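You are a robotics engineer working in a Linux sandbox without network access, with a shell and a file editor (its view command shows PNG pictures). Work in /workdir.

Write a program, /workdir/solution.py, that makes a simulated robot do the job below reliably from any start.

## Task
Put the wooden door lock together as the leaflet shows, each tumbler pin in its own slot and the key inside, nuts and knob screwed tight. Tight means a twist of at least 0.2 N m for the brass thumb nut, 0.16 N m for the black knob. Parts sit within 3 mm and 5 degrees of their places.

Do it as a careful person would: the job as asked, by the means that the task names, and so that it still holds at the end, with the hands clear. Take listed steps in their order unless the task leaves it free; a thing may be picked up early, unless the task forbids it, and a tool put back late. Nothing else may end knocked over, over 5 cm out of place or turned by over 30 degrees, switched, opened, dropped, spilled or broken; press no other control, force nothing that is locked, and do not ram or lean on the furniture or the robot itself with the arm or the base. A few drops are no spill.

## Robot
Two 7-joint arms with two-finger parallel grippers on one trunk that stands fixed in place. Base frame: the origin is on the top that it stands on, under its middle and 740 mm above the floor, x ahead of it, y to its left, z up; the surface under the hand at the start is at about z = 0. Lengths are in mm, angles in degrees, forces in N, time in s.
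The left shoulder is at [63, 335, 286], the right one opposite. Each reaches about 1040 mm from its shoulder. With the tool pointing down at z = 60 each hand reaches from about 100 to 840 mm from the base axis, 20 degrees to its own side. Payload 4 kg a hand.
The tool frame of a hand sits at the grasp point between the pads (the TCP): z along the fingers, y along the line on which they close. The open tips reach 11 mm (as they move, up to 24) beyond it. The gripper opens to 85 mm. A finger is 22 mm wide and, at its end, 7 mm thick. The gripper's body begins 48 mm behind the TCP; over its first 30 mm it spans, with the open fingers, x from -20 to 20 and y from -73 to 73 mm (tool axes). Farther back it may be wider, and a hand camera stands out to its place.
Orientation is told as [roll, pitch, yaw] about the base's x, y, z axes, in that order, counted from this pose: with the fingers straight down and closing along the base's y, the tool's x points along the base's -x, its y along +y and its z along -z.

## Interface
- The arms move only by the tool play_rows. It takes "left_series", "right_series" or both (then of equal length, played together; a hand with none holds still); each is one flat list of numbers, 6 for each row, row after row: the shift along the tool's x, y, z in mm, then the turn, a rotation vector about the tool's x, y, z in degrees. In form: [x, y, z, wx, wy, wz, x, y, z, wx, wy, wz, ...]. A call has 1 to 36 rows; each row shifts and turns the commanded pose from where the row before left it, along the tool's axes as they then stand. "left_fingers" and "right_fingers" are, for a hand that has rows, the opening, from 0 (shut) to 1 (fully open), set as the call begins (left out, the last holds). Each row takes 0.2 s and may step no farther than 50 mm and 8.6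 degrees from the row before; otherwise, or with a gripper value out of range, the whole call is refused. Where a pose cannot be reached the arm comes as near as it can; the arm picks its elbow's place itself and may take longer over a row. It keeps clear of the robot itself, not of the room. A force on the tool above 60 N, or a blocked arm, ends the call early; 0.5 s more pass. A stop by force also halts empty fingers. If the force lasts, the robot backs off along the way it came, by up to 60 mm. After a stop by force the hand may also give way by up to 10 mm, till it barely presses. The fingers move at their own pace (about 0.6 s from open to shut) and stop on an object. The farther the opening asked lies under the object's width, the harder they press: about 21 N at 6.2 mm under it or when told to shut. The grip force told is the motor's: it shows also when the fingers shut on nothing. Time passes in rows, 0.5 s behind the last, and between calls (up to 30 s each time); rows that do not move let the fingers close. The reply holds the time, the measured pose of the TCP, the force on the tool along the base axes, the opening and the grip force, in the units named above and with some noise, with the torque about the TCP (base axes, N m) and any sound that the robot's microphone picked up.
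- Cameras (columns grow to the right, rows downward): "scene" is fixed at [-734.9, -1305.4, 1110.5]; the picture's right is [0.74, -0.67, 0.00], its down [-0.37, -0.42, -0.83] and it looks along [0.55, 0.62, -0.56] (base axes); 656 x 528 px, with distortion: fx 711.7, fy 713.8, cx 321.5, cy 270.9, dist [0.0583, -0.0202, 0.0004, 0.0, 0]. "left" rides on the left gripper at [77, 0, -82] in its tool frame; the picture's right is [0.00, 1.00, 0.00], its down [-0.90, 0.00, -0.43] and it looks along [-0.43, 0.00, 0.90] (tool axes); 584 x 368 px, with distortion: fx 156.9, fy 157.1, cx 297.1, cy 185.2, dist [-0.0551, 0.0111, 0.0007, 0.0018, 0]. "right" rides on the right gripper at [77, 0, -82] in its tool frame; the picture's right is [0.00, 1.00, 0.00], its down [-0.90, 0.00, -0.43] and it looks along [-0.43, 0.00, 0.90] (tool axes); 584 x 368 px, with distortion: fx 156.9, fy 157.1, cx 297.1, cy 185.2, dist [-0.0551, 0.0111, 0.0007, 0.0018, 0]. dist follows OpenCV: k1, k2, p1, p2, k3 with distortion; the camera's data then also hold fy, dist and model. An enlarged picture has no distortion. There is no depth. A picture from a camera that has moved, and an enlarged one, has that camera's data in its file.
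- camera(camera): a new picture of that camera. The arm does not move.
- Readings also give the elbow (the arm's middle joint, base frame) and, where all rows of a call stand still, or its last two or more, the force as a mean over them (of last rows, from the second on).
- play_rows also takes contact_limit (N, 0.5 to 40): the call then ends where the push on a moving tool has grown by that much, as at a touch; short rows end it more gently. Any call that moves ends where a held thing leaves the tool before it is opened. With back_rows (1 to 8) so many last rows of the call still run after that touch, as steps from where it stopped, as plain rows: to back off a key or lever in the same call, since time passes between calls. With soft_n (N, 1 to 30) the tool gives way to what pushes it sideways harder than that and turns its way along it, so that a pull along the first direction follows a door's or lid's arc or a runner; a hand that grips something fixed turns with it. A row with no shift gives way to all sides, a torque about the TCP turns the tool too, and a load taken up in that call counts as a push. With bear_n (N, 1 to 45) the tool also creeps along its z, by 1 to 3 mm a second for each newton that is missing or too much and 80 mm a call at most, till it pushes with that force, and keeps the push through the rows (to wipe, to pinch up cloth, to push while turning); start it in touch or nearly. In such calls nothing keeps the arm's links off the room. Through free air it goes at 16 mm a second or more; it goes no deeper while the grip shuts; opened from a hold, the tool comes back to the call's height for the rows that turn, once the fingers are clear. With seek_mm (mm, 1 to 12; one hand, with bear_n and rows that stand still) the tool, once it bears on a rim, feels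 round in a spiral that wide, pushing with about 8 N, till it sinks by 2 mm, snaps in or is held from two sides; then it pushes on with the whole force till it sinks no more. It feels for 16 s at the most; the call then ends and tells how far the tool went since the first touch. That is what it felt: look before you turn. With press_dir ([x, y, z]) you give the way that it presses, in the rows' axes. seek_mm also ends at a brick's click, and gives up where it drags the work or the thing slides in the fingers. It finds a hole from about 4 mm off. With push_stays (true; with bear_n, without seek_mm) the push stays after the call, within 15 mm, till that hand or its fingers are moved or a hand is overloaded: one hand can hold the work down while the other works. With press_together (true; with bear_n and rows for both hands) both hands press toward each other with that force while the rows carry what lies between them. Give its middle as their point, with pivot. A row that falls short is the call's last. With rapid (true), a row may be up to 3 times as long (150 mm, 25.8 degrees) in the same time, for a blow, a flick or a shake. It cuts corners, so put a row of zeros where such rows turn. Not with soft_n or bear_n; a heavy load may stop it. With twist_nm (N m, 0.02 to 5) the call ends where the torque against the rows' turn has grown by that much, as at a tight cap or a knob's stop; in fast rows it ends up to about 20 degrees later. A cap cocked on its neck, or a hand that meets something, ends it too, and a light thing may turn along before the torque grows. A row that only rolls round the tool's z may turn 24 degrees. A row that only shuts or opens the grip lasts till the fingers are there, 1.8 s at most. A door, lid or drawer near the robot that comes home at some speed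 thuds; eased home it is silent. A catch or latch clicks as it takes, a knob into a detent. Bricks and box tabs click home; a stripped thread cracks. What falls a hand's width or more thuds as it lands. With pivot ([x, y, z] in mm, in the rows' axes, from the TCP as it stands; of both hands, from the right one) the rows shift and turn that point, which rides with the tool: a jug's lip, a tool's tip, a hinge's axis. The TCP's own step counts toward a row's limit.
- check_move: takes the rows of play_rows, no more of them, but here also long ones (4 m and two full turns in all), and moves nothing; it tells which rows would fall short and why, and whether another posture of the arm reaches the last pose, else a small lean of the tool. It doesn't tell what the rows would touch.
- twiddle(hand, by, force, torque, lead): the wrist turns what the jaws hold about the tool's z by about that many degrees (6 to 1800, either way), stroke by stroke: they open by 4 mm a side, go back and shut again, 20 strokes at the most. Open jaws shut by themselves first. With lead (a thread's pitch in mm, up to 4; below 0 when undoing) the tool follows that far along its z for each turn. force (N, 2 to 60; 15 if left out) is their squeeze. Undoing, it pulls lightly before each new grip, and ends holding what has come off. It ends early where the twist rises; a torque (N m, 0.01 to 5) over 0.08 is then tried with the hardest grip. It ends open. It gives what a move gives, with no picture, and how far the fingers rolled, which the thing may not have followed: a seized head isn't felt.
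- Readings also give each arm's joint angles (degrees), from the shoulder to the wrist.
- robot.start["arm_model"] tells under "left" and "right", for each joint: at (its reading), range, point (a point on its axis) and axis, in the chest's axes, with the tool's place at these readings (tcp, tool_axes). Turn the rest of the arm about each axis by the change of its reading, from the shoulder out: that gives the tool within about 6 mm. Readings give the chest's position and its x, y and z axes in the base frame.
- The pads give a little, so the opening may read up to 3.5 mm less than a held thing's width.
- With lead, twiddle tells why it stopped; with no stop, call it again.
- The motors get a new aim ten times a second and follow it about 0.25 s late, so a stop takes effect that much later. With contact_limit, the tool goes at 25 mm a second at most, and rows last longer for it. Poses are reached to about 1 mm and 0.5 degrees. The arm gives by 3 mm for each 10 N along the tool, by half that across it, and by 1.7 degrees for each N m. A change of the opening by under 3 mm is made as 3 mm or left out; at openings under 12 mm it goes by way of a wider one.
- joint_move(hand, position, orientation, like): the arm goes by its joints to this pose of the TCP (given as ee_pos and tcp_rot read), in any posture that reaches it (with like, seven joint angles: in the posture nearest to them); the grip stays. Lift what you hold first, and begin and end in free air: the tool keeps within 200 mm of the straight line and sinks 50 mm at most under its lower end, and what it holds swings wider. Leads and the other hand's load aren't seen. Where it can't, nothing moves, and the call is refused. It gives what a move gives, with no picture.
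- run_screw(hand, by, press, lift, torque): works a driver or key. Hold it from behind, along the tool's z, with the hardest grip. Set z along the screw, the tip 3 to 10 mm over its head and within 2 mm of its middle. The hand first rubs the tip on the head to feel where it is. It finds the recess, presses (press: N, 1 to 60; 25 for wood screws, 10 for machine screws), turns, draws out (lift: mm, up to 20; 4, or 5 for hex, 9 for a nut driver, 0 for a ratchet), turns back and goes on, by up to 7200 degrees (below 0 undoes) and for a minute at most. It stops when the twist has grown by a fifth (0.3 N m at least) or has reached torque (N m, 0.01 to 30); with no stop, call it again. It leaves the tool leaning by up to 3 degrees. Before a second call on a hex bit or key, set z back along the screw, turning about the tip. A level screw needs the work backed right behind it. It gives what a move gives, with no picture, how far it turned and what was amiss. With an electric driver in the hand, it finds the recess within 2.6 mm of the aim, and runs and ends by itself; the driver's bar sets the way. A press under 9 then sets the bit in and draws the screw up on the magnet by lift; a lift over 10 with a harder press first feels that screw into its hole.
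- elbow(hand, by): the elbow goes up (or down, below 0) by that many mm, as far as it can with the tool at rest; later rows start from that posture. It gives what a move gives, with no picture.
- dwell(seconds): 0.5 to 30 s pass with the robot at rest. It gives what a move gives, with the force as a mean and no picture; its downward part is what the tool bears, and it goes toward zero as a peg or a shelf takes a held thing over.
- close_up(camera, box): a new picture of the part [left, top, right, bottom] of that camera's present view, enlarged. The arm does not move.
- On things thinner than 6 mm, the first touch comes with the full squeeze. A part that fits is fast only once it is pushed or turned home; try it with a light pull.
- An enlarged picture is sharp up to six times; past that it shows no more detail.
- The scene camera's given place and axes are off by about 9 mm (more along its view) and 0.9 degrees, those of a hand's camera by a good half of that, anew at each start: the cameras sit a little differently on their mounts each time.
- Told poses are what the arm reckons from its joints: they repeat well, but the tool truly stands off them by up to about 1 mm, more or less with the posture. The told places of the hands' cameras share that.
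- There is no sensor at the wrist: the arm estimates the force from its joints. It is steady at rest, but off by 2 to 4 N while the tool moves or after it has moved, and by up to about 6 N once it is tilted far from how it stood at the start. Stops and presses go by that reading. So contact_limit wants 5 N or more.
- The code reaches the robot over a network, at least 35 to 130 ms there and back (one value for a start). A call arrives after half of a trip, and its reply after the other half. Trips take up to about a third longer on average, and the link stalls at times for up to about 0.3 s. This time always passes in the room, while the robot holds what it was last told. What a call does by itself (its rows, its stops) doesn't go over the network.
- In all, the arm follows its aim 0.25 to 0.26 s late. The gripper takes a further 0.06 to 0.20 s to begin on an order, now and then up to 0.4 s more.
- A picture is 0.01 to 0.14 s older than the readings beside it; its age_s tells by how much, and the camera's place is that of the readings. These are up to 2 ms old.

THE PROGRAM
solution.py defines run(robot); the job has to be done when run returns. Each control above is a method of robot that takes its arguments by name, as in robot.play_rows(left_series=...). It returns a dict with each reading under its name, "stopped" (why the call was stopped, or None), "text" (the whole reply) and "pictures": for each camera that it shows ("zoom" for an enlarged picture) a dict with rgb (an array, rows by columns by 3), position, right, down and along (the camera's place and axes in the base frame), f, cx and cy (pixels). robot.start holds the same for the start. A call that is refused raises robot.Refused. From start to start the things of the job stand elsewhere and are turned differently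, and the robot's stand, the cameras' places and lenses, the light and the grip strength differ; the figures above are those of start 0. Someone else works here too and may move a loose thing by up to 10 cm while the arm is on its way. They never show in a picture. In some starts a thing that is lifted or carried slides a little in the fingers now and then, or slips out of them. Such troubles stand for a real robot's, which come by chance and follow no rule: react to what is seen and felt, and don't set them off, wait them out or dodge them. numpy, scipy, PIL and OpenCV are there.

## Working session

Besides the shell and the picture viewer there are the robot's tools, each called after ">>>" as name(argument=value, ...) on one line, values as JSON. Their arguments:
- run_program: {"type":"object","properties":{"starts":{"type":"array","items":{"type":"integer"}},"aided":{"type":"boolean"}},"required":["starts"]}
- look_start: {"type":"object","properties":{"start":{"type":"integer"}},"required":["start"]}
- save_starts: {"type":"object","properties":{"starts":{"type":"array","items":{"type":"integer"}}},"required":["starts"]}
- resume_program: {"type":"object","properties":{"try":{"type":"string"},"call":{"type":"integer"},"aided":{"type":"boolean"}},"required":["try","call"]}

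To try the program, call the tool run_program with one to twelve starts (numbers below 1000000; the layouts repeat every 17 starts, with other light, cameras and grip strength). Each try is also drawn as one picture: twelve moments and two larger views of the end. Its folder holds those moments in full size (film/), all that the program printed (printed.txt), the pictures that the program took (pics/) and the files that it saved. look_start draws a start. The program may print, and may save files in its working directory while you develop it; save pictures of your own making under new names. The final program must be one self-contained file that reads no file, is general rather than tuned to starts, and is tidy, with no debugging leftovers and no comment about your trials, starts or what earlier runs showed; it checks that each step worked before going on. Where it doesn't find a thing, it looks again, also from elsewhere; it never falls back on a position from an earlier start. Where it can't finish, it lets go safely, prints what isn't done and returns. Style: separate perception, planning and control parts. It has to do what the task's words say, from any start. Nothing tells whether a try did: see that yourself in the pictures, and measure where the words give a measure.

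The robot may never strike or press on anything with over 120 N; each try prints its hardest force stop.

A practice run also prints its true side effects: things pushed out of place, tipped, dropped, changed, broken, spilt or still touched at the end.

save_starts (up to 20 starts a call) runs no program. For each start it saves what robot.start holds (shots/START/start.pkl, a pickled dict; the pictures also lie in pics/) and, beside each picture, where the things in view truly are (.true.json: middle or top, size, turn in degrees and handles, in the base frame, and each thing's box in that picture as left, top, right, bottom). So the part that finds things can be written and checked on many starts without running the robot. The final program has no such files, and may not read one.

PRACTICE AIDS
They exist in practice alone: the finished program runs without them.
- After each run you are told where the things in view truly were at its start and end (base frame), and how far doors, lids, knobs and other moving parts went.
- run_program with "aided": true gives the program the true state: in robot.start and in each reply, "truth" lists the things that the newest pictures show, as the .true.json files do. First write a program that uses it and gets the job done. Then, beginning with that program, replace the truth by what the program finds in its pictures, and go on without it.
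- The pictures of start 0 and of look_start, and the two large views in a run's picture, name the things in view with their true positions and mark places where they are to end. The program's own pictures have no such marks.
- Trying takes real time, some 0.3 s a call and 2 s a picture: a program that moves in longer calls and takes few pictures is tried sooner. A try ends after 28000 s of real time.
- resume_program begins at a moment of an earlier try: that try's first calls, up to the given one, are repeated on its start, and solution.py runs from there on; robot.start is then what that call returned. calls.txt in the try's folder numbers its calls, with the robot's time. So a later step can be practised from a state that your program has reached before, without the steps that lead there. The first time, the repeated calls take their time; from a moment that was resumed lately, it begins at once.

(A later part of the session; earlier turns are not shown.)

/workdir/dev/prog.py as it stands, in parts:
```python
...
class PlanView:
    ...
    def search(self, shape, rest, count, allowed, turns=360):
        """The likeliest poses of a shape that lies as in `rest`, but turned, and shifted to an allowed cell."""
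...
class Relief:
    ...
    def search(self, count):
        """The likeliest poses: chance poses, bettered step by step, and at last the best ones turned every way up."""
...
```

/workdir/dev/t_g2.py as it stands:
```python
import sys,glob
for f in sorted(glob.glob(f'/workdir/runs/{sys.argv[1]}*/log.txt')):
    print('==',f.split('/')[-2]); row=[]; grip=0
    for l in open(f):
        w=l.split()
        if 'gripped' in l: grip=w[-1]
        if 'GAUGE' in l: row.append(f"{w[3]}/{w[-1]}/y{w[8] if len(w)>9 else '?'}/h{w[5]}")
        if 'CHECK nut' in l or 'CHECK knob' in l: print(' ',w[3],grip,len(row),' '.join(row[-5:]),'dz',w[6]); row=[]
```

View /tmp/rev.png

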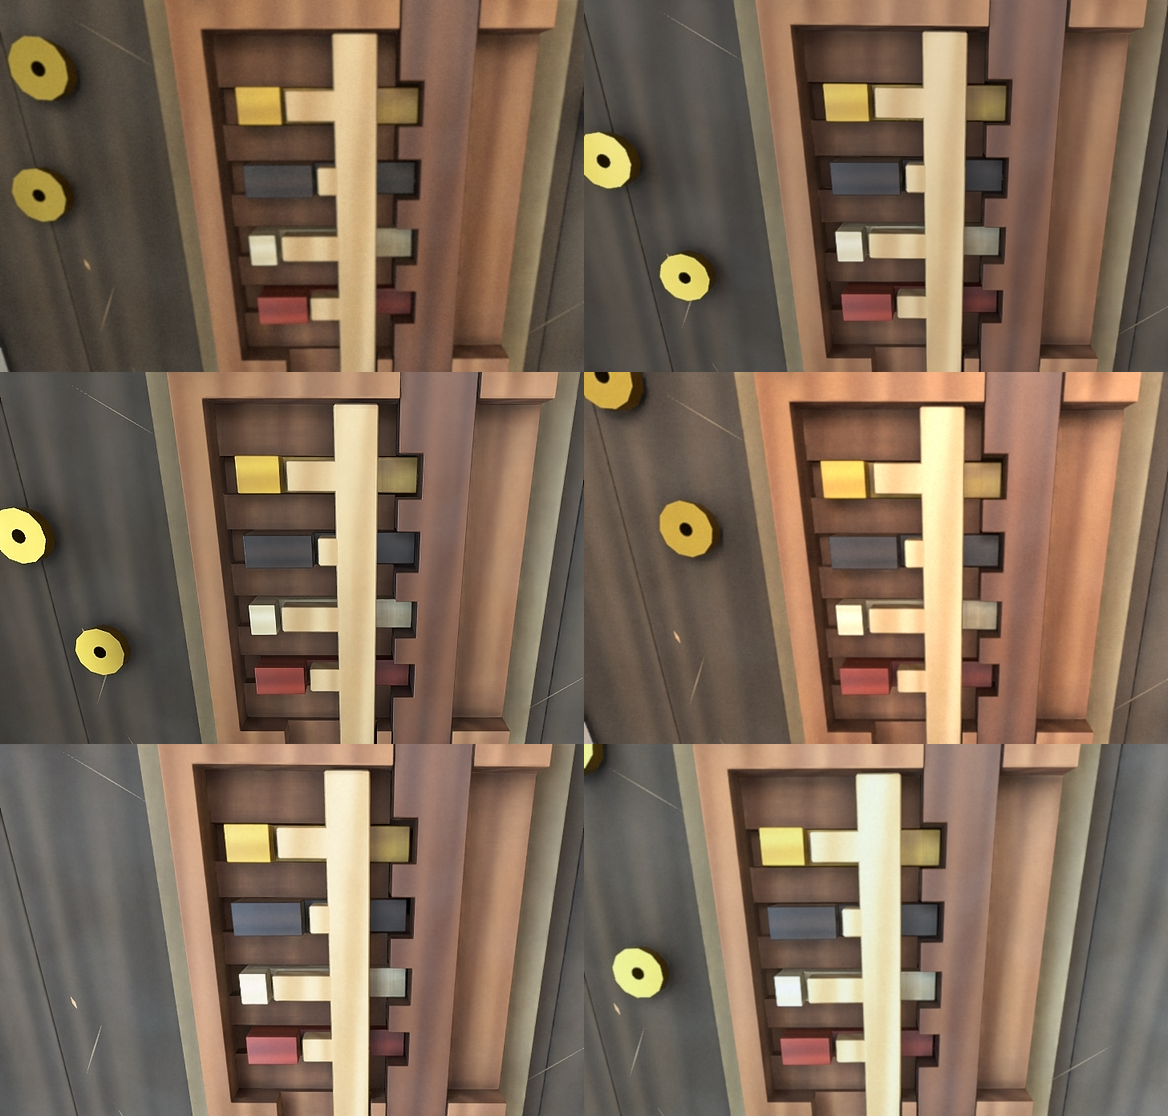

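```bash
cd /workdir && grep -v "kept\|play\|held\|lockfit\|resting\|off " runs/044_start117/log.txt | sed -n '/PLAN nut/,$p' | cut -c1-170 | head -150
```

```text
  371.6 #231 PLAN nut left  tilt 0.0 (0, 0, np.float64(35.5), [120, 120]) 18.37 45.5
  401.4 #240 gripped 24.0 21.2
  409.8 #251 down True [0.40 0.47 5.50 | -0.11 -0.06 -0.22] [-0.6, -0.8, 2.1]
  409.8 #252 seated [0.42 0.45 5.56 | -0.10 -0.08 -0.22]
  414.1 #253 stroke 120 False 5.23
  416.6 #255   home_in [0.01 0.88 -2.11 | -0.30 -0.20 -0.11]
  427.8 #259 stroke 240 False 4.56
  441.4 #264 stroke 240 False 3.89
  454.0 #269 stroke 241 False 3.22
  455.9 #271   home_in [-0.44 0.10 -1.91 | 0.10 0.40 0.10]
  467.3 #275 stroke 240 False 2.56
  483.7 #280 stroke 240 False 1.89
  486.7 #282   home_in [0.17 -0.25 -1.65 | 0.30 -0.00 -0.00]
  498.0 #286 stroke 240 False 1.22
  511.0 #291 stroke 240 False 0.56
  523.6 #296 stroke 240 False -0.11
  526.2 #298   home_in [0.46 0.04 -1.24 | 0.00 -0.00 0.00]
  541.1 #312    widths [35.2 35.2 35.2 35.2 35.2 35.2 35.2 35.2 35.2 35.2 35.2 35.2] [ 13.  26.  21. 124. -16.  33. -53.]
  541.1 #312    felt 0.039 sd 0.060 [ 0.02  0.09 -0.04  0.02  0.18  0.05  0.02  0.03 -0.04  0.09 -0.02  0.07] 0.1 0.0
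  553.3 #327    widths [35.2 35.2 35.2 35.2 35.2 35.2 35.2 35.2 35.2 35.2 35.2 35.2] [ 13.  26.  21. 124. -16.  33. -52.]
  553.3 #327    felt 0.076 sd 0.061 [ 0.18 -0.05  0.16  0.1   0.07  0.09  0.08  0.11  0.07  0.06  0.03 -0.  ] 0.1 0.0
  567.6 #343    widths [25.6 25.6 25.6 25.6 25.6 25.6 25.2 24.8 24.  24.  24.  24. ] [ 13.  26.  21. 124. -16.  33. -52.]
  567.6 #343    felt 0.119 sd 0.064 [ 0.17  0.16  0.14  0.13  0.1   0.14 -0.03  0.19  0.01  0.13  0.1   0.18] 21.5 0.0
  567.6 #343 GAUGE 0.061 nut -0.11  peak 0.093
  579.1 #348 stroke 211 True -0.83
  595.6 #364    widths [25.6 26.  26.  25.6 25.6 25.2 24.8 24.  24.4 24.8 25.2 25.6] [ 13.  26.  21. 124. -17.  33. -53.]
  595.6 #364    felt 0.203 sd 0.169 [ 0.34  0.14  0.09  0.14  0.03  0.01 -0.05  0.21  0.54  0.4   0.25  0.33] 21.8 0.0
  595.6 #364 GAUGE 0.145 nut -0.83  peak 0.323
  609.0 #380    widths [25.6 26.  26.  26.  25.6 25.6 25.2 24.4 24.  24.4 25.2 25.6] [ 13.  26.  21. 124. -17.  33. -53.]
  609.0 #380    felt 0.189 sd 0.123 [ 0.16  0.23  0.15  0.28  0.17  0.11  0.09 -0.12  0.28  0.36  0.31  0.25] 21.6 0.0
  609.0 #380 GAUGE 0.132 nut -0.83  peak 0.243
  622.6 #396    widths [25.6 25.6 26.  26.  25.6 25.6 25.2 24.4 24.  24.4 24.8 25.2] [ 13.  26.  21. 124. -17.  32. -53.]
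  622.6 #396    felt 0.220 sd 0.116 [ 0.36  0.26  0.15  0.27  0.09  0.21  0.11 -0.04  0.35  0.27  0.34  0.27] 22.1 0.0
  622.6 #396 GAUGE 0.163 nut -0.83  peak 0.250
  626.9 #401 CHECK nut [-0.03 1.00 -0.57 | -0.03 -0.01 0.00] 0.98
  626.9 #401 PLAN nut right  tilt 0.0 (0, 0, np.float64(35.5), [120, 120]) 18.1 45.5
  650.3 #409 gripped 24.0 22.6
  658.0 #419 down True [-0.57 0.57 12.52 | 0.11 0.22 0.33] [0.2, -0.7, 0.5]
  661.0 #421 seated [0.52 1.44 6.22 | -0.19 -0.36 -0.17]
  667.2 #422 stroke 120 False 5.88
  679.2 #427 stroke 127 True 5.53
  693.2 #442    widths [35.6 35.6 35.6 35.6 35.6 35.6 35.6 35.6 35.6 35.6 35.6 35.6] [ 54.  47. -21.  80.  19.  56.  52.]
  693.2 #442    felt 0.090 sd 0.080 [ 0.06  0.02  0.21  0.05  0.03  0.12  0.09 -0.01  0.12  0.28  0.08  0.03] 0.1 0.0
  705.6 #457    widths [35.6 35.6 35.6 35.6 35.6 35.6 35.6 35.6 35.6 35.6 35.6 35.6] [ 54.  47. -21.  80.  18.  56.  53.]
  705.6 #457    felt 0.019 sd 0.107 [ 0.14 -0.15 -0.14  0.02  0.01  0.01 -0.01  0.    0.14  0.19  0.12 -0.1 ] 0.1 0.0
  719.4 #473    widths [24. 24. 24. 24. 24. 24. 24. 24. 24. 24. 24. 24.] [ 54.  47. -21.  80.  19.  56.  52.]
  719.4 #473    felt 0.052 sd 0.082 [ 0.22  0.12 -0.05  0.07  0.09  0.03 -0.01 -0.03 -0.03  0.06  0.17 -0.01] 21.7 0.0
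  719.4 #473 GAUGE -0.003 nut 5.53  peak 0.034
  725.5 #478 stroke 23 True 5.34
  738.9 #494    widths [26. 26. 26. 26. 26. 26. 26. 26. 26. 26. 26. 26.] [ 54.  47. -21.  81.  18.  56.  53.]
  738.9 #494    felt 0.036 sd 0.069 [-0.11  0.08  0.06 -0.07 -0.01  0.02  0.16  0.05  0.07  0.04  0.07  0.07] 21.8 0.0
  738.9 #494 GAUGE -0.019 nut 5.34  peak 0.025
  746.0 #499 stroke 61 True 5.03
  759.8 #515    widths [24. 24. 24. 24. 24. 24. 24. 24. 24. 24. 24. 24.] [ 53.  47. -22.  80.  20.  56.  52.]
  759.8 #515    felt 0.091 sd 0.075 [ 0.11  0.03  0.04  0.15  0.06  0.11  0.15  0.27  0.08  0.08  0.06 -0.05] 21.7 0.0
  759.8 #515 GAUGE 0.036 nut 5.03  peak 0.098
  766.7 #520 stroke 57 True 4.74
  780.5 #536    widths [25.6 25.6 25.6 25.6 25.6 25.6 25.6 25.6 25.6 25.6 25.6 25.6] [ 53.  47. -24.  81.  20.  56.  51.]
  780.5 #536    felt 0.008 sd 0.081 [-0.02 -0.06  0.12 -0.05  0.   -0.19  0.08 -0.02  0.09  0.06  0.03  0.06] 21.7 0.0
  780.5 #536 GAUGE -0.046 nut 4.74  peak 0.005
  789.8 #541 stroke 241 False 3.94
  802.8 #546 stroke 240 False 3.27
  816.2 #551 stroke 241 False 2.6
  818.3 #553   home_in [0.33 -0.06 -1.42 | 0.10 0.10 0.20]
  832.7 #557 stroke 240 False 1.94
  835.6 #559   home_in [-0.49 0.16 -1.29 | 0.10 -0.20 -0.00]
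  848.2 #563 stroke 240 False 1.27
  860.4 #568 stroke 130 True 0.91
  875.5 #584    widths [24. 24. 24. 24. 24. 24. 24. 24. 24. 24. 24. 24.] [ 52.  48. -25.  81.  22.  56.  50.]
  875.5 #584    felt 0.053 sd 0.079 [ 0.03  0.03  0.19  0.08  0.05  0.16  0.    0.13  0.04 -0.03 -0.11  0.06] 21.0 0.0
  875.5 #584 GAUGE -0.002 nut 0.91  peak 0.065
  885.6 #589 stroke 240 False 0.11
  895.1 #594 stroke 32 True 0.02
  909.3 #610    widths [25.6 26.  26.  25.6 25.6 25.2 24.8 24.  24.  24.  24.4 24.4] [ 52.  48. -25.  81.  22.  56.  51.]
  909.3 #610    felt 0.118 sd 0.175 [ 0.24  0.15  0.13  0.07 -0.09 -0.19 -0.13  0.15  0.27  0.2   0.46  0.16] 21.7 0.0
  909.3 #610 GAUGE 0.063 nut 0.02  peak 0.218
  915.7 #615 stroke 1 True -0.12
  929.2 #631    widths [24.8 25.2 25.6 25.6 26.  26.  25.6 25.2 24.8 24.4 24.  24.4] [ 52.  48. -25.  81.  22.  56.  50.]
  929.2 #631    felt 0.207 sd 0.138 [0.39 0.49 0.11 0.19 0.25 0.14 0.13 0.09 0.07 0.02 0.24 0.36] 22.2 0.0
  929.2 #631 GAUGE 0.152 nut -0.12  peak 0.240
  943.6 #647    widths [24.8 25.2 25.6 25.6 26.  26.  25.6 25.6 25.2 24.4 24.  24.4] [ 52.  48. -25.  80.  22.  56.  50.]
  943.6 #647    felt 0.122 sd 0.184 [ 0.31  0.15  0.22  0.13  0.08  0.13 -0.13  0.06  0.04 -0.27  0.31  0.43] 21.8 0.0
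  943.6 #647 GAUGE 0.067 nut -0.12  peak 0.148
  949.1 #652 stroke 2 True -0.26
  962.8 #668    widths [24.4 25.2 25.6 25.6 26.  26.  25.6 25.6 25.2 24.4 24.  24.4] [ 52.  48. -25.  81.  22.  56.  50.]
  962.8 #668    felt 0.154 sd 0.126 [0.29 0.31 0.07 0.16 0.03 0.19 0.15 0.03 0.01 0.02 0.17 0.42] 22.1 0.0
  962.8 #668 GAUGE 0.099 nut -0.26  peak 0.153
  969.1 #673 stroke 3 True -0.4
  982.7 #689    widths [24.4 24.8 25.2 25.6 26.  26.  25.6 25.6 25.2 24.8 24.  24. ] [ 52.  48. -26.  81.  23.  57.  50.]
  982.7 #689    felt 0.129 sd 0.127 [ 0.25  0.25  0.25  0.31  0.09  0.18  0.04 -0.08  0.03 -0.06  0.06  0.23] 21.7 0.0
  982.7 #689 GAUGE 0.074 nut -0.4  peak 0.210
  989.2 #694 stroke 4 True -0.54
 1004.5 #710    widths [24.4 24.8 25.2 25.6 25.6 26.  25.6 25.6 25.2 24.8 24.4 24. ] [ 52.  48. -26.  80.  23.  57.  50.]
 1004.5 #710    felt 0.141 sd 0.174 [ 0.49  0.31  0.18  0.19  0.14  0.3   0.01  0.05  0.02 -0.17 -0.06  0.23] 22.0 0.0
 1004.5 #710 GAUGE 0.086 nut -0.54  peak 0.238
 1010.9 #715 stroke 5 True -0.69
 1024.4 #731    widths [24.  24.8 25.2 25.6 25.6 26.  26.  25.6 25.2 24.8 24.4 24. ] [ 52.  48. -26.  80.  23.  57.  50.]
 1024.4 #731    felt 0.170 sd 0.182 [ 0.24  0.46  0.46  0.31  0.19  0.17  0.1   0.05  0.01 -0.11 -0.1   0.26] 21.9 0.0
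 1024.4 #731 GAUGE 0.115 nut -0.69  peak 0.313
 1039.6 #747    widths [24.  24.8 25.2 25.6 25.6 26.  26.  25.6 25.6 25.2 24.4 24. ] [ 52.  48. -26.  81.  23.  57.  49.]
 1039.6 #747    felt 0.172 sd 0.140 [ 0.2   0.42  0.17  0.34  0.32  0.25  0.08  0.09  0.15  0.04 -0.11  0.11] 21.8 0.0
 1039.6 #747 GAUGE 0.117 nut -0.69  peak 0.258
 1056.4 #763    widths [24.  24.4 25.2 25.6 25.6 26.  26.  25.6 25.6 25.2 24.4 24. ] [ 52.  48. -26.  81.  23.  57.  49.]
 1056.4 #763    felt 0.123 sd 0.139 [ 0.2   0.21  0.32  0.23  0.21  0.07  0.27  0.12  0.03 -0.04 -0.18  0.04] 21.0 0.0
 1056.4 #763 GAUGE 0.069 nut -0.69  peak 0.188
 1062.5 #768 stroke 6 True -0.84
 1076.3 #784    widths [24.  24.4 24.8 25.2 25.6 26.  26.  25.6 25.6 25.2 24.8 24. ] [ 51.  48. -26.  81.  23.  57.  49.]
 1076.3 #784    felt 0.112 sd 0.197 [ 0.3   0.36  0.36  0.38  0.03  0.12  0.11  0.08 -0.09 -0.26 -0.1   0.05] 21.4 0.0
 1076.3 #784 GAUGE 0.057 nut -0.84  peak 0.295
 1087.3 #789 stroke 240 False -1.64
 1104.8 #805    widths [24.  24.4 24.8 25.2 25.6 25.6 26.  25.6 25.6 25.2 24.8 24.4] [ 51.  49. -28.  80.  24.  57.  48.]
 1104.8 #805    felt 0.141 sd 0.194 [ 0.43  0.51  0.15  0.28  0.08 -0.04 -0.03  0.26  0.21 -0.02 -0.16  0.03] 21.9 0.0
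 1104.8 #805 GAUGE 0.087 nut -1.64  peak 0.288
 1114.3 #814 CHECK nut [-0.57 -0.43 -0.00 | 0.01 -0.01 0.00] 1.0
 1114.3 #814 PLAN nut left  tilt 0.0 (0, 0, np.float64(35.5), [120, 120]) 18.56 45.5
 1136.9 #823 gripped 24.0 22.5
 1145.7 #834 down True [0.45 -0.13 5.64 | -0.13 -0.10 -0.05] [-1.0, -1.1, 0.3]
 1145.7 #835 seated [0.49 -0.12 5.67 | -0.13 -0.09 -0.05]
 1149.9 #836 stroke 120 False 5.33
 1152.2 #838   home_in [0.35 -0.93 -1.99 | -0.10 -0.20 -0.04]
 1163.3 #842 stroke 240 False 4.67
 1179.1 #847 stroke 240 False 4.0
 1191.3 #852 stroke 241 False 3.33
 1193.2 #854   home_in [-0.11 0.08 -2.49 | 0.10 -0.00 -0.00]
 1206.3 #858 stroke 240 False 2.66
 1219.1 #863 stroke 240 False 2.0
 1232.5 #868 stroke 240 False 1.33
 1234.5 #870   home_in [0.16 0.00 -1.29 | 0.20 0.20 0.00]
 1246.1 #874 stroke 240 False 0.66
 1258.7 #879 stroke 241 False -0.01
 1260.7 #881   home_in [-0.37 -0.07 -1.52 | 0.00 -0.10 0.00]
 1275.5 #895    widths [35.2 35.2 35.2 35.2 35.2 35.2 35.2 35.2 35.2 35.2 35.2 35.2] [ 37.  29.  16. 117. -13.  36. -53.]
 1275.5 #895    felt 0.090 sd 0.044 [0.13 0.12 0.06 0.05 0.07 0.07 0.02 0.1  0.09 0.1  0.07 0.2 ] 0.1 0.0
 1287.9 #910    widths [35.2 35.2 35.2 35.2 35.2 35.2 35.2 35.2 35.2 35.2 35.2 35.2] [ 37.  29.  16. 118. -13.  36. -54.]
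 1287.9 #910    felt 0.149 sd 0.059 [0.08 0.1  0.25 0.09 0.13 0.14 0.12 0.08 0.24 0.16 0.18 0.22] 0.1 0.0
 1301.3 #926    widths [25.6 25.6 25.6 25.6 25.6 25.6 25.2 25.2 25.2 24.  24.  24. ] [ 37.  29.  17. 117. -14.  36. -52.]
 1301.3 #926    felt 0.130 sd 0.063 [0.05 0.02 0.21 0.16 0.06 0.14 0.16 0.17 0.14 0.23 0.16 0.07] 21.7 0.0
 1301.3 #926 GAUGE 0.011 nut -0.01  peak 0.055
 1311.4 #931 stroke 217 True -0.74
 1328.0 #947    widths [25.6 25.6 26.  26.  26.  25.6 25.2 24.8 24.4 24.  24.4 24.8] [ 36.  28.  16. 118. -13.  35. -54.]
 1328.0 #947    felt 0.247 sd 0.113 [0.34 0.39 0.24 0.16 0.18 0.19 0.11 0.13 0.14 0.38 0.47 0.25] 22.2 0.0
 1328.0 #947 GAUGE 0.127 nut -0.74  peak 0.188
 1341.6 #963    widths [24.8 25.2 25.6 26.  26.  26.  25.6 25.2 24.8 24.4 24.  24.4] [ 36.  29.  15. 118. -13.  35. -54.]
 1341.6 #963    felt 0.289 sd 0.157 [0.55 0.39 0.3  0.34 0.24 0.25 0.14 0.09 0.14 0.09 0.39 0.56] 22.0 0.0
 1341.6 #963 GAUGE 0.169 nut -0.74  peak 0.275
 1355.2 #979    widths [24.4 25.2 25.6 25.6 26.  26.  25.6 25.6 25.2 24.8 24.  24.4] [ 36.  28.  16. 118. -13.  35. -54.]
 1355.2 #979    felt 0.261 sd 0.120 [0.47 0.33 0.28 0.31 0.2  0.24 0.15 0.15 0.13 0.08 0.36 0.44] 21.6 0.0
 1355.2 #979 GAUGE 0.141 nut -0.74  peak 0.228
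 1357.2 #981   home_in [1.10 -0.90 0.18 | -0.20 0.00 -0.40]
 1369.9 #996    widths [24.4 25.2 25.6 25.6 26.  26.  25.6 25.6 25.2 24.8 24.  24.4] [ 36.  29.  16. 117. -12.  36. -55.]
```

```bash
cd /workdir/dev && python t_g3.py 044; python t_g2.py 044 | cut -c1-200; grep -c home_in ../runs/044*/log.txt ../runs/038*/log.txt | tr '\n' ' '
```

```text
free 83
   mean [-0.103 -0.087 -0.053 -0.015  0.027  0.062  0.1    0.107  0.108]
   peak [-0.066 -0.057 -0.007  0.037  0.084  0.129  0.17   0.197  0.242]
   sum [-0.169 -0.144 -0.045  0.02   0.107  0.198  0.247  0.302  0.35 ]
tight 141
   mean [-0.02   0.049  0.086  0.169  0.216  0.282  0.38   0.415  0.454]
   peak [0.088 0.101 0.188 0.297 0.363 0.434 0.595 0.621 0.653]
   sum [0.068 0.159 0.287 0.475 0.594 0.705 0.934 0.993 0.994]
[(0.108, 0.242, 3.71, '044_start122', '#1078', 'knob'), (0.104, 0.187, 2.63, '044_start123', '#1060', 'nut'), (0.107, 0.169, 2.79, '044_start118', '#582', 'nut'), (0.098, 0.17, 2.17, '044_start127', '#1187', 'knob'), (0.1, 0.147, 4.47, '044_start122', '#688', 'nut'), (0.084, 0.16, 5.19, '044_start127', '#1082', 'knob'), (0.1, 0.141, 4.92, '044_start123', '#969', 'nut'), (0.096, 0.145, 5.16, '044_start124', '#463', 'nut')]
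[(-0.02, 0.088, 2.12, '044_start124', '#1305', 'knob'), (0.044, 0.09, 2.99, '044_start124', '#1278', 'knob'), (0.08, 0.117, 3.33, '044_start124', '#1257', 'knob'), (0.067, 0.148, -0.12, '044_start117', '#647', 'nut'), (0.099, 0.153, -0.26, '044_start117', '#668', 'nut'), (0.069, 0.188, -0.69, '044_start117', '#763', 'nut'), (0.074, 0.21, -0.4, '044_start117', '#689', 'nut'), (0.133, 0.154, 0.83, '044_start117', '#1439', 'knob'), (0.128, 0.17, 0.44, '044_start127', '#385', 'nut'), (0.086, 0.238, -0.54, '044_start117', '#710', 'nut'), (0.057, 0.295, -0.84, '044_start117', '#784', 'nut'), (0.121, 0.238, -0.74, '044_start117', '#1060', 'nut')]
[(16, '044_start117', 'nut', '-0.00'), (12, '044_start124', 'nut', '-0.05'), (9, '044_start127', 'knob', '-0.50'), (9, '044_start123', 'nut', '0.10'), (9, '044_start117', 'nut', '-0.59'), (7, '044_start124', 'nut', '0.61'), (7, '044_start124', 'knob', '-0.19'), (7, '044_start121', 'nut', '0.07'), (7, '044_start119', 'nut', '0.17'), (7, '044_start118', 'nut', '0.78'), (6, '044_start127', 'nut', '0.86'), (6, '044_start127', 'nut', '0.43'), (6, '044_start123', 'nut', '0.54'), (6, '044_start123', 'nut', '-0.81'), (6, '044_start122', 'nut', '0.15'), (6, '044_start122', 'nut', '-0.32'), (6, '044_start117', 'nut', '0.36'), (5, '044_start126', 'nut', '0.46'), (5, '044_start123', 'nut', '0.80'), (5, '044_start123', 'knob', '0.25')] 61
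== 044_start116
  nut 42.6 4 -0.040/-0.000/y?/h5.58 0.444/0.608/y?/h0.27 0.293/0.595/y?/h0.27 0.321/0.613/y?/h0.27 dz 0.10
  nut 42.8 4 0.025/0.054/y?/h2.32 0.302/0.472/y?/h0.64 0.360/0.627/y?/h0.64 0.341/0.653/y?/h0.64 dz 0.57
  nut 42.9 3 0.353/0.580/y?/h0.22 0.304/0.444/y?/h0.22 0.287/0.552/y?/h0.22 dz 0.20
  nut 42.8 3 0.317/0.569/y?/h0.97 0.328/0.443/y?/h0.97 0.306/0.495/y?/h0.97 dz 0.67
  knob 42.8 5 0.008/0.098/y?/h5.6 0.029/0.167/y?/h4.76 0.420/0.539/y?/h1.78 0.454/0.538/y?/h1.78 0.431/0.490/y?/h1.78 dz 1.39
  knob 43.2 3 0.392/0.451/y?/h1.31 0.386/0.418/y?/h1.31 0.386/0.425/y?/h1.31 dz 0.07
== 044_start117
  nut 21.2 4 0.061/0.093/y?/h-0.11 0.145/0.323/y?/h-0.83 0.132/0.243/y?/h-0.83 0.163/0.250/y?/h-0.83 dz -0.57
  nut 22.6 16 0.115/0.313/y?/h-0.69 0.117/0.258/y?/h-0.69 0.069/0.188/y?/h-0.69 0.057/0.295/y?/h-0.84 0.087/0.288/y?/h-1.64 dz -0.00
  nut 22.5 9 0.136/0.226/y?/h-0.74 0.127/0.235/y?/h-0.74 0.171/0.268/y?/h-0.74 0.196/0.278/y?/h-0.74 0.121/0.238/y?/h-0.74 dz -0.59
  nut 21.8 6 0.061/0.212/y?/h0.22 0.128/0.225/y?/h0.0 0.142/0.300/y?/h0.0 0.129/0.284/y?/h0.0 0.155/0.266/y?/h0.0 dz 0.36
  knob 21.8 4 0.173/0.212/y?/h0.83 0.133/0.154/y?/h0.83 0.213/0.229/y?/h0.83 0.162/0.222/y?/h0.83 dz 0.37
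== 044_start118
  nut 42.4 4 0.005/0.047/y?/h5.96 0.198/0.400/y?/h-0.03 0.181/0.385/y?/h-0.03 0.242/0.443/y?/h-0.03 dz 0.52
  nut 43.1 5 0.033/0.116/y?/h6.95 0.107/0.169/y?/h2.79 0.254/0.503/y?/h1.04 0.300/0.527/y?/h1.04 0.259/0.483/y?/h1.04 dz 0.94
  nut 42.8 5 0.086/0.131/y?/h3.28 0.049/0.092/y?/h-0.19 0.215/0.458/y?/h-0.4 0.262/0.452/y?/h-0.4 0.252/0.410/y?/h-0.4 dz -0.40
  nut 42.8 7 -0.004/0.026/y?/h3.79 -0.010/0.028/y?/h3.42 0.219/0.470/y?/h0.83 0.240/0.410/y?/h0.83 0.226/0.465/y?/h0.83 dz 0.78
  knob 42.6 5 -0.017/0.033/y?/h5.42 0.026/0.080/y?/h1.63 0.302/0.334/y?/h1.13 0.259/0.301/y?/h1.13 0.314/0.375/y?/h1.13 dz 0.75
== 044_start119
  nut 30.1 4 -0.020/-0.000/y?/h2.18 0.125/0.240/y?/h-0.63 0.176/0.421/y?/h-0.63 0.192/0.402/y?/h-0.63 dz -0.35
  nut 29.5 4 0.019/0.113/y?/h2.71 0.187/0.256/y?/h0.35 0.126/0.288/y?/h0.35 0.179/0.326/y?/h0.35 dz 0.11
  nut 30.1 7 0.036/0.084/y?/h0.66 0.046/0.098/y?/h-0.14 0.232/0.480/y?/h-0.73 0.204/0.341/y?/h-0.73 0.199/0.300/y?/h-0.73 dz 0.17
  nut 30.4 5 0.073/0.140/y?/h2.12 0.027/0.060/y?/h0.6 0.176/0.326/y?/h0.21 0.168/0.343/y?/h0.21 0.158/0.352/y?/h0.21 dz 0.94
  knob 30.4 5 -0.045/-0.000/y?/h4.78 0.043/0.084/y?/h3.1 0.264/0.375/y?/h1.22 0.260/0.332/y?/h1.22 0.253/0.327/y?/h1.22 dz 0.74
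== 044_start120
  nut 40.1 3 0.292/0.518/y?/h-0.08 0.242/0.483/y?/h-0.08 0.282/0.521/y?/h-0.08 dz 0.24
  nut 40.5 3 0.262/0.368/y?/h0.16 0.332/0.560/y?/h0.16 0.270/0.434/y?/h0.16 dz 0.54
  nut 39.4 5 0.042/0.066/y?/h-0.05 0.003/0.029/y?/h-0.85 0.287/0.490/y?/h-1.08 0.311/0.596/y?/h-1.08 0.265/0.434/y?/h-1.08 dz -0.01
  nut 40.0 4 0.031/0.054/y?/h4.8 0.297/0.506/y?/h0.1 0.299/0.392/y?/h0.1 0.276/0.452/y?/h0.1 dz 0.26
  knob 39.7 3 0.356/0.437/y?/h1.56 0.372/0.438/y?/h1.56 0.328/0.380/y?/h1.56 dz -0.21
== 044_start121
  nut 32.6 4 0.028/0.096/y?/h-0.05 0.245/0.412/y?/h-0.44 0.157/0.327/y?/h-0.44 0.172/0.359/y?/h-0.44 dz -0.36
  nut 32.9 3 0.273/0.429/y?/h-0.04 0.252/0.354/y?/h-0.04 0.207/0.354/y?/h-0.04 dz -0.00
  nut 32.9 7 0.080/0.133/y?/h3.49 0.065/0.138/y?/h1.71 0.262/0.498/y?/h0.46 0.215/0.363/y?/h0.46 0.271/0.485/y?/h0.46 dz 0.07
  nut 32.6 4 0.018/0.082/y?/h4.93 0.226/0.437/y?/h0.35 0.264/0.371/y?/h0.35 0.312/0.454/y?/h0.35 dz 0.50
  knob 32.8 3 0.291/0.366/y?/h1.47 0.282/0.321/y?/h1.47 0.297/0.344/y?/h1.47 dz 1.01
== 044_start122
  nut 28.9 6 0.022/0.038/y?/h-0.06 0.096/0.163/y?/h-0.86 0.210/0.380/y?/h-1.16 0.261/0.414/y?/h-1.16 0.220/0.394/y?/h-1.16 dz -0.32
  nut 28.7 3 0.129/0.292/y?/h0.18 0.190/0.336/y?/h0.18 0.188/0.295/y?/h0.18 dz 0.31
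  nut 28.9 6 0.100/0.147/y?/h4.47 -0.038/-0.010/y?/h-0.33 0.211/0.428/y?/h-0.75 0.216/0.383/y?/h-0.75 0.137/0.296/y?/h-0.75 dz 0.15
  nut 29.1 3 0.220/0.363/y?/h-0.29 0.202/0.368/y?/h-0.29 0.169/0.327/y?/h-0.29 dz 0.03
  knob 29.0 5 -0.043/0.009/y?/h5.19 0.108/0.242/y?/h3.71 0.148/0.294/y?/h1.49 0.282/0.344/y?/h1.49 0.263/0.368/y?/h1.49 dz 0.95
== 044_start123
  nut 27.2 6 -0.035/-0.016/y?/h5.05 0.042/0.095/y?/h1.33 0.113/0.227/y?/h-0.14 0.149/0.280/y?/h-0.14 0.186/0.262/y?/h-0.14 dz 0.54
  nut 26.9 5 0.027/0.084/y?/h5.9 0.020/0.051/y?/h2.5 0.179/0.279/y?/h0.51 0.161/0.363/y?/h0.51 0.135/0.283/y?/h0.51 dz 0.80
  nut 26.7 6 0.009/0.061/y?/h1.05 0.033/0.097/y?/h0.16 0.198/0.306/y?/h-0.25 0.152/0.286/y?/h-0.25 0.206/0.441/y?/h-0.25 dz -0.81
  nut 26.9 9 0.104/0.187/y?/h2.63 0.071/0.120/y?/h1.53 0.179/0.312/y?/h0.23 0.201/0.318/y?/h0.23 0.235/0.364/y?/h0.23 dz 0.10
  knob 27.2 5 0.050/0.086/y?/h6.79 -0.031/0.035/y?/h2.46 0.319/0.387/y?/h1.08 0.237/0.320/y?/h1.08 0.279/0.358/y?/h1.08 dz 0.25
== 044_start124
  nut 38.3 3 0.316/0.544/y?/h0.33 0.246/0.453/y?/h0.33 0.213/0.401/y?/h0.33 dz -0.19
  nut 38.8 7 -0.054/0.012/y?/h3.25 0.063/0.140/y?/h2.27 0.210/0.495/y?/h0.1 0.216/0.390/y?/h0.1 0.186/0.325/y?/h0.1 dz 0.61
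  nut 39.0 4 -0.031/-0.009/y?/h3.47 0.223/0.516/y?/h0.76 0.211/0.346/y?/h0.76 0.217/0.356/y?/h0.76 dz 0.40
  nut 39.2 12 0.064/0.196/y?/h0.26 0.018/0.114/y?/h0.05 0.291/0.461/y?/h-0.12 0.167/0.325/y?/h-0.12 0.261/0.416/y?/h-0.12 dz -0.05
  knob 39.2 7 0.044/0.090/y?/h2.99 -0.020/0.088/y?/h2.12 0.364/0.451/y?/h1.38 0.286/0.343/y?/h1.38 0.377/0.408/y?/h1.38 dz -0.19
== 044_start125
  nut 43.0 3 0.440/0.676/y?/h-0.01 0.380/0.599/y?/h-0.01 0.387/0.606/y?/h-0.01 dz 0.69
  nut 43.3 3 0.217/0.422/y?/h1.38 0.190/0.424/y?/h1.38 0.179/0.417/y?/h1.38 dz 0.07
  nut 42.2 3 0.348/0.588/y?/h0.84 0.275/0.550/y?/h0.84 0.239/0.463/y?/h0.84 dz 0.13
  nut 43.5 4 -0.039/0.028/y?/h5.68 0.393/0.585/y?/h0.33 0.357/0.608/y?/h0.33 0.375/0.585/y?/h0.33 dz 0.00
  knob 43.0 3 0.350/0.432/y?/h1.13 0.384/0.429/y?/h1.13 0.325/0.397/y?/h1.13 dz -0.36
== 044_start126
  nut 27.7 4 -0.021/0.027/y?/h-0.53 0.237/0.401/y?/h-0.85 0.232/0.325/y?/h-0.85 0.260/0.445/y?/h-0.85 dz -0.62
  nut 27.6 3 0.244/0.443/y?/h0.71 0.194/0.372/y?/h0.71 0.207/0.337/y?/h0.71 dz 0.43
  nut 27.7 4 -0.006/0.027/y?/h1.15 0.143/0.324/y?/h-0.31 0.261/0.427/y?/h-0.31 0.201/0.365/y?/h-0.31 dz -0.64
  nut 27.7 5 0.021/0.066/y?/h6.64 0.026/0.071/y?/h4.81 0.256/0.408/y?/h0.69 0.198/0.385/y?/h0.69 0.181/0.333/y?/h0.69 dz 0.46
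  knob 27.9 3 0.277/0.345/y?/h1.35 0.247/0.306/y?/h1.35 0.261/0.297/y?/h1.35 dz 0.55
== 044_start127
  nut 30.6 3 0.157/0.368/y?/h0.44 0.155/0.265/y?/h0.44 0.128/0.170/y?/h0.44 dz 0.68
  nut 31.2 6 -0.057/-0.007/y?/h2.29 -0.013/0.028/y?/h2.08 0.215/0.456/y?/h0.79 0.181/0.331/y?/h0.79 0.188/0.287/y?/h0.79 dz 0.86
  nut 31.0 3 0.140/0.255/y?/h0.27 0.187/0.411/y?/h0.27 0.175/0.337/y?/h0.27 dz 0.28
  nut 30.9 6 0.081/0.108/y?/h3.82 0.078/0.159/y?/h1.52 0.275/0.419/y?/h0.19 0.267/0.377/y?/h0.19 0.225/0.408/y?/h0.19 dz 0.43
  knob 30.7 9 0.098/0.170/y?/h2.17 0.023/0.047/y?/h1.95 0.275/0.358/y?/h0.78 0.322/0.404/y?/h0.78 0.298/0.343/y?/h0.78 dz -0.50
../runs/044_start116/log.txt:25 ../runs/044_start117/log.txt:28 ../runs/044_start118/log.txt:15 ../runs/044_start119/log.txt:20 ../runs/044_start120/log.txt:28 ../runs/044_start121/log.txt:19 ../runs/044_start122/log.txt:23 ../runs/044_start123/log.txt:17 ../runs/044_start124/log.txt:25 ../runs/044_start125/log.txt:33 ../runs/044_start126/log.txt:25 ../runs/044_start127/log.txt:36 ../runs/038_start104/log.txt:12 ../runs/038_start105/log.txt:13 ../runs/038_start106/log.txt:13 ../runs/038_start107/log.txt:39 ../runs/038_start108/log.txt:27 ../runs/038_start109/log.txt:21 ../runs/038_start110/log.txt:0 ../runs/038_start111/log.txt:13 ../runs/038_start112/log.txt:8 ../runs/038_start113/log.txt:21 ../runs/038_start114/log.txt:19 ../runs/038_start115/log.txt:33 
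```

```bash
cd /workdir/dev && cat > t_g4.py <<'EOF'
import sys,glob,numpy as np,re,collections
T=collections.defaultdict(list)
for f in sorted(sum((glob.glob(f'/workdir/runs/{p}*/log.txt') for p in sys.argv[1:]),[])):
    for l in open(f):
        w=l.split()
        if ' widths ' in l: W=np.array(re.search(r'\[(.*?)\]',l).group(1).split(),float)
        if 'GAUGE' in l:
            rise=(W-np.minimum.accumulate(W)).max()
            T[w[4],round(rise,1)].append((float(w[3]),float(w[-1]),float(w[5]),f.split('/')[-2][-3:]+w[1]))
for k in sorted(T):
    a=np.array([r[:3] for r in T[k]]); print(k,len(a),'mean',np.percentile(a[:,0],[0,10,50,90,100]).round(2),'peak',np.percentile(a[:,1],[0,10,50,90,100]).round(2), T[k] if len(a)<7 else '')
print([r for r in T['nut',0.0] if r[0]>0.1])
EOF
python t_g4.py 044; grep -A2 "widths" ../runs/044_start117/log.txt | tail -24 | cut -c1-150
```

```text
('knob', np.float64(0.0)) 20 mean [-0.04 -0.03  0.04  0.1   0.14] peak [0.   0.03 0.09 0.18 0.24] 
('knob', np.float64(0.3)) 4 mean [0.33 0.34 0.36 0.38 0.38] peak [0.38 0.39 0.42 0.44 0.44] [(0.356, 0.437, 1.56, '120#1141'), (0.372, 0.438, 1.56, '120#1158'), (0.328, 0.38, 1.56, '120#1174'), (0.377, 0.408, 1.38, '124#1365')]
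('knob', np.float64(0.4)) 11 mean [0.15 0.21 0.28 0.3  0.31] peak [0.23 0.29 0.34 0.37 0.38] 
('knob', np.float64(0.5)) 9 mean [0.32 0.34 0.39 0.44 0.45] peak [0.4  0.41 0.43 0.54 0.54] 
('knob', np.float64(0.7)) 10 mean [0.25 0.26 0.28 0.33 0.36] peak [0.3  0.31 0.34 0.41 0.45] 
('knob', np.float64(0.8)) 3 mean [0.13 0.14 0.16 0.17 0.17] peak [0.15 0.17 0.21 0.22 0.22] [(0.173, 0.212, 0.83, '117#1423'), (0.133, 0.154, 0.83, '117#1439'), (0.162, 0.222, 0.83, '117#1471')]
('knob', np.float64(1.0)) 3 mean [0.24 0.25 0.28 0.31 0.32] peak [0.32 0.33 0.36 0.38 0.39] [(0.319, 0.387, 1.08, '123#1298'), (0.237, 0.32, 1.08, '123#1314'), (0.279, 0.358, 1.08, '123#1330')]
('nut', np.float64(0.0)) 80 mean [-0.1  -0.04  0.03  0.08  0.11] peak [-0.07 -0.    0.08  0.16  0.2 ] 
('nut', np.float64(0.3)) 1 mean [0.26 0.26 0.26 0.26 0.26] peak [0.37 0.37 0.37 0.37 0.37] [(0.262, 0.368, 0.16, '120#590')]
('nut', np.float64(0.4)) 6 mean [0.06 0.09 0.16 0.21 0.23] peak [0.22 0.23 0.32 0.42 0.44] [(0.063, 0.218, 0.02, '117#610'), (0.198, 0.4, -0.03, '118#426'), (0.125, 0.24, -0.63, '119#382'), (0.226, 0.437, 0.35, '121#932'), (0.179, 0.312, 0.23, '123#1113'), (0.143, 0.324, -0.31, '126#705')]
('nut', np.float64(0.5)) 1 mean [0.3 0.3 0.3 0.3 0.3] peak [0.47 0.47 0.47 0.47 0.47] [(0.302, 0.472, 0.64, '116#559')]
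('nut', np.float64(0.7)) 3 mean [0.13 0.13 0.16 0.2  0.22] peak [0.17 0.19 0.26 0.34 0.36] [(0.217, 0.356, 0.76, '124#777'), (0.155, 0.265, 0.44, '127#369'), (0.128, 0.17, 0.44, '127#385')]
('nut', np.float64(0.8)) 2 mean [0.13 0.13 0.14 0.15 0.15] peak [0.19 0.2  0.23 0.27 0.28] [(0.127, 0.188, -0.74, '117#947'), (0.149, 0.28, -0.14, '123#475')]
('nut', np.float64(0.9)) 3 mean [0.3  0.3  0.3  0.32 0.33] peak [0.39 0.4  0.44 0.49 0.51] [(0.328, 0.443, 0.97, '116#885'), (0.297, 0.506, 0.1, '120#947'), (0.299, 0.392, 0.1, '120#964')]
('nut', np.float64(1.0)) 2 mean [0.14 0.15 0.21 0.26 0.27] peak [0.26 0.27 0.34 0.41 0.43] [(0.273, 0.429, -0.04, '121#545'), (0.14, 0.255, 0.27, '127#715')]
('nut', np.float64(1.1)) 11 mean [0.16 0.19 0.21 0.25 0.26] peak [0.26 0.26 0.35 0.5  0.52] 
('nut', np.float64(1.2)) 9 mean [0.07 0.1  0.17 0.29 0.31] peak [0.15 0.21 0.28 0.49 0.5 ] 
('nut', np.float64(1.3)) 4 mean [0.19 0.2  0.24 0.26 0.26] peak [0.41 0.41 0.42 0.45 0.46] [(0.261, 0.427, -0.31, '126#721'), (0.256, 0.408, 0.69, '126#888'), (0.215, 0.456, 0.79, '127#561'), (0.187, 0.411, 0.27, '127#731')]
('nut', np.float64(1.4)) 11 mean [0.18 0.18 0.24 0.29 0.32] peak [0.32 0.33 0.42 0.55 0.57] 
('nut', np.float64(1.5)) 17 mean [0.15 0.18 0.22 0.25 0.29] peak [0.29 0.31 0.38 0.47 0.48] 
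('nut', np.float64(1.6)) 22 mean [0.07 0.1  0.18 0.37 0.39] peak [0.15 0.23 0.3  0.61 0.63] 
('nut', np.float64(1.7)) 14 mean [0.18 0.18 0.2  0.27 0.31] peak [0.29 0.33 0.37 0.45 0.5 ] 
('nut', np.float64(1.8)) 13 mean [0.13 0.16 0.19 0.31 0.33] peak [0.29 0.32 0.39 0.54 0.56] 
('nut', np.float64(1.9)) 7 mean [0.14 0.15 0.2  0.28 0.3 ] peak [0.28 0.28 0.36 0.5  0.53] 
('nut', np.float64(2.0)) 17 mean [0.06 0.07 0.13 0.22 0.26] peak [0.19 0.22 0.3  0.4  0.43] 
('nut', np.float64(2.1)) 17 mean [0.16 0.21 0.28 0.41 0.44] peak [0.33 0.39 0.55 0.63 0.68] 
[(0.107, 0.169, 2.79, '118#582'), (0.104, 0.187, 2.63, '123#1060')]
--
 1776.8 #1282    widths [26.  26.  26.  25.6 25.2 24.8 24.4 24.4 24.8 25.2 25.6 26. ] [ -7.  21.   7. 134. -12.  37. -12.]
 1776.8 #1282    felt 0.321 sd 0.170 [ 0.38  0.15  0.36  0.18  0.26  0.31 -0.08  0.55  0.55  0.38  0.42  0.38] 21.7 12.0
 1776.8 #1282 GAUGE 0.129 nut 0.0  peak 0.284
 1791.0 #1298    widths [26.  26.  26.  25.6 25.2 24.8 24.4 24.  24.8 25.2 25.6 25.6] [ -7.  22.   7. 134. -12.  37. -12.]
 1791.0 #1298    felt 0.348 sd 0.151 [0.44 0.42 0.43 0.2  0.23 0.12 0.12 0.39 0.65 0.46 0.29 0.43] 21.4 12.0
 1791.0 #1298 GAUGE 0.155 nut 0.0  peak 0.266
--
 1968.5 #1392    widths [38.4 38.4 38.4 38.4 38.4 38.4 38.4 38.4 38.4 38.4 38.4 38.4] [ 55.  26.  20. 126. -16.  31. -51.]
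 1968.5 #1392    felt 0.127 sd 0.044 [0.19 0.15 0.07 0.12 0.19 0.17 0.06 0.13 0.06 0.15 0.11 0.13] 0.2 0.0
 1981.0 #1407    widths [38.4 38.4 38.4 38.4 38.4 38.4 38.4 38.4 38.4 38.4 38.4 38.4] [ 55.  25.  19. 126. -15.  31. -52.]
 1981.0 #1407    felt 0.084 sd 0.059 [ 0.07  0.02  0.13  0.11  0.19  0.05  0.09  0.03  0.05  0.1  -0.01  0.18] 0.1 0.0
 1994.4 #1423    widths [28.  28.  27.6 27.2 27.6 28.  28.  27.6 27.6 27.6 27.6 28. ] [ 55.  25.  20. 126. -16.  31. -51.]
 1994.4 #1423    felt 0.279 sd 0.087 [0.4  0.17 0.09 0.25 0.42 0.25 0.28 0.32 0.25 0.31 0.34 0.27] 21.6 0.0
 1994.4 #1423 GAUGE 0.173 knob 0.83  peak 0.212
 2008.0 #1439    widths [28.  28.  27.6 27.2 27.6 28.  28.  27.6 27.6 27.6 27.6 28. ] [ 54.  25.  19. 126. -16.  31. -51.]
 2008.0 #1439    felt 0.239 sd 0.060 [0.21 0.29 0.26 0.18 0.17 0.22 0.29 0.26 0.13 0.34 0.31 0.21] 21.3 0.0
 2008.0 #1439 GAUGE 0.133 knob 0.83  peak 0.154
 2021.7 #1455    widths [28.  28.  27.6 27.6 27.6 28.  28.  28.  27.6 27.6 27.6 28. ] [ 55.  25.  19. 126. -16.  31. -50.]
 2021.7 #1455    felt 0.319 sd 0.055 [0.4  0.37 0.24 0.32 0.32 0.31 0.24 0.36 0.24 0.35 0.39 0.29] 22.2 0.0
 2021.7 #1455 GAUGE 0.213 knob 0.83  peak 0.229
 2035.5 #1471    widths [28.  28.  27.6 27.2 27.6 28.  28.  27.6 27.6 27.6 27.6 28. ] [ 55.  25.  19. 126. -16.  31. -52.]
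 2035.5 #1471    felt 0.268 sd 0.082 [0.34 0.19 0.11 0.23 0.26 0.31 0.19 0.27 0.21 0.33 0.36 0.41] 22.0 0.0
 2035.5 #1471 GAUGE 0.162 knob 0.83  peak 0.222
```

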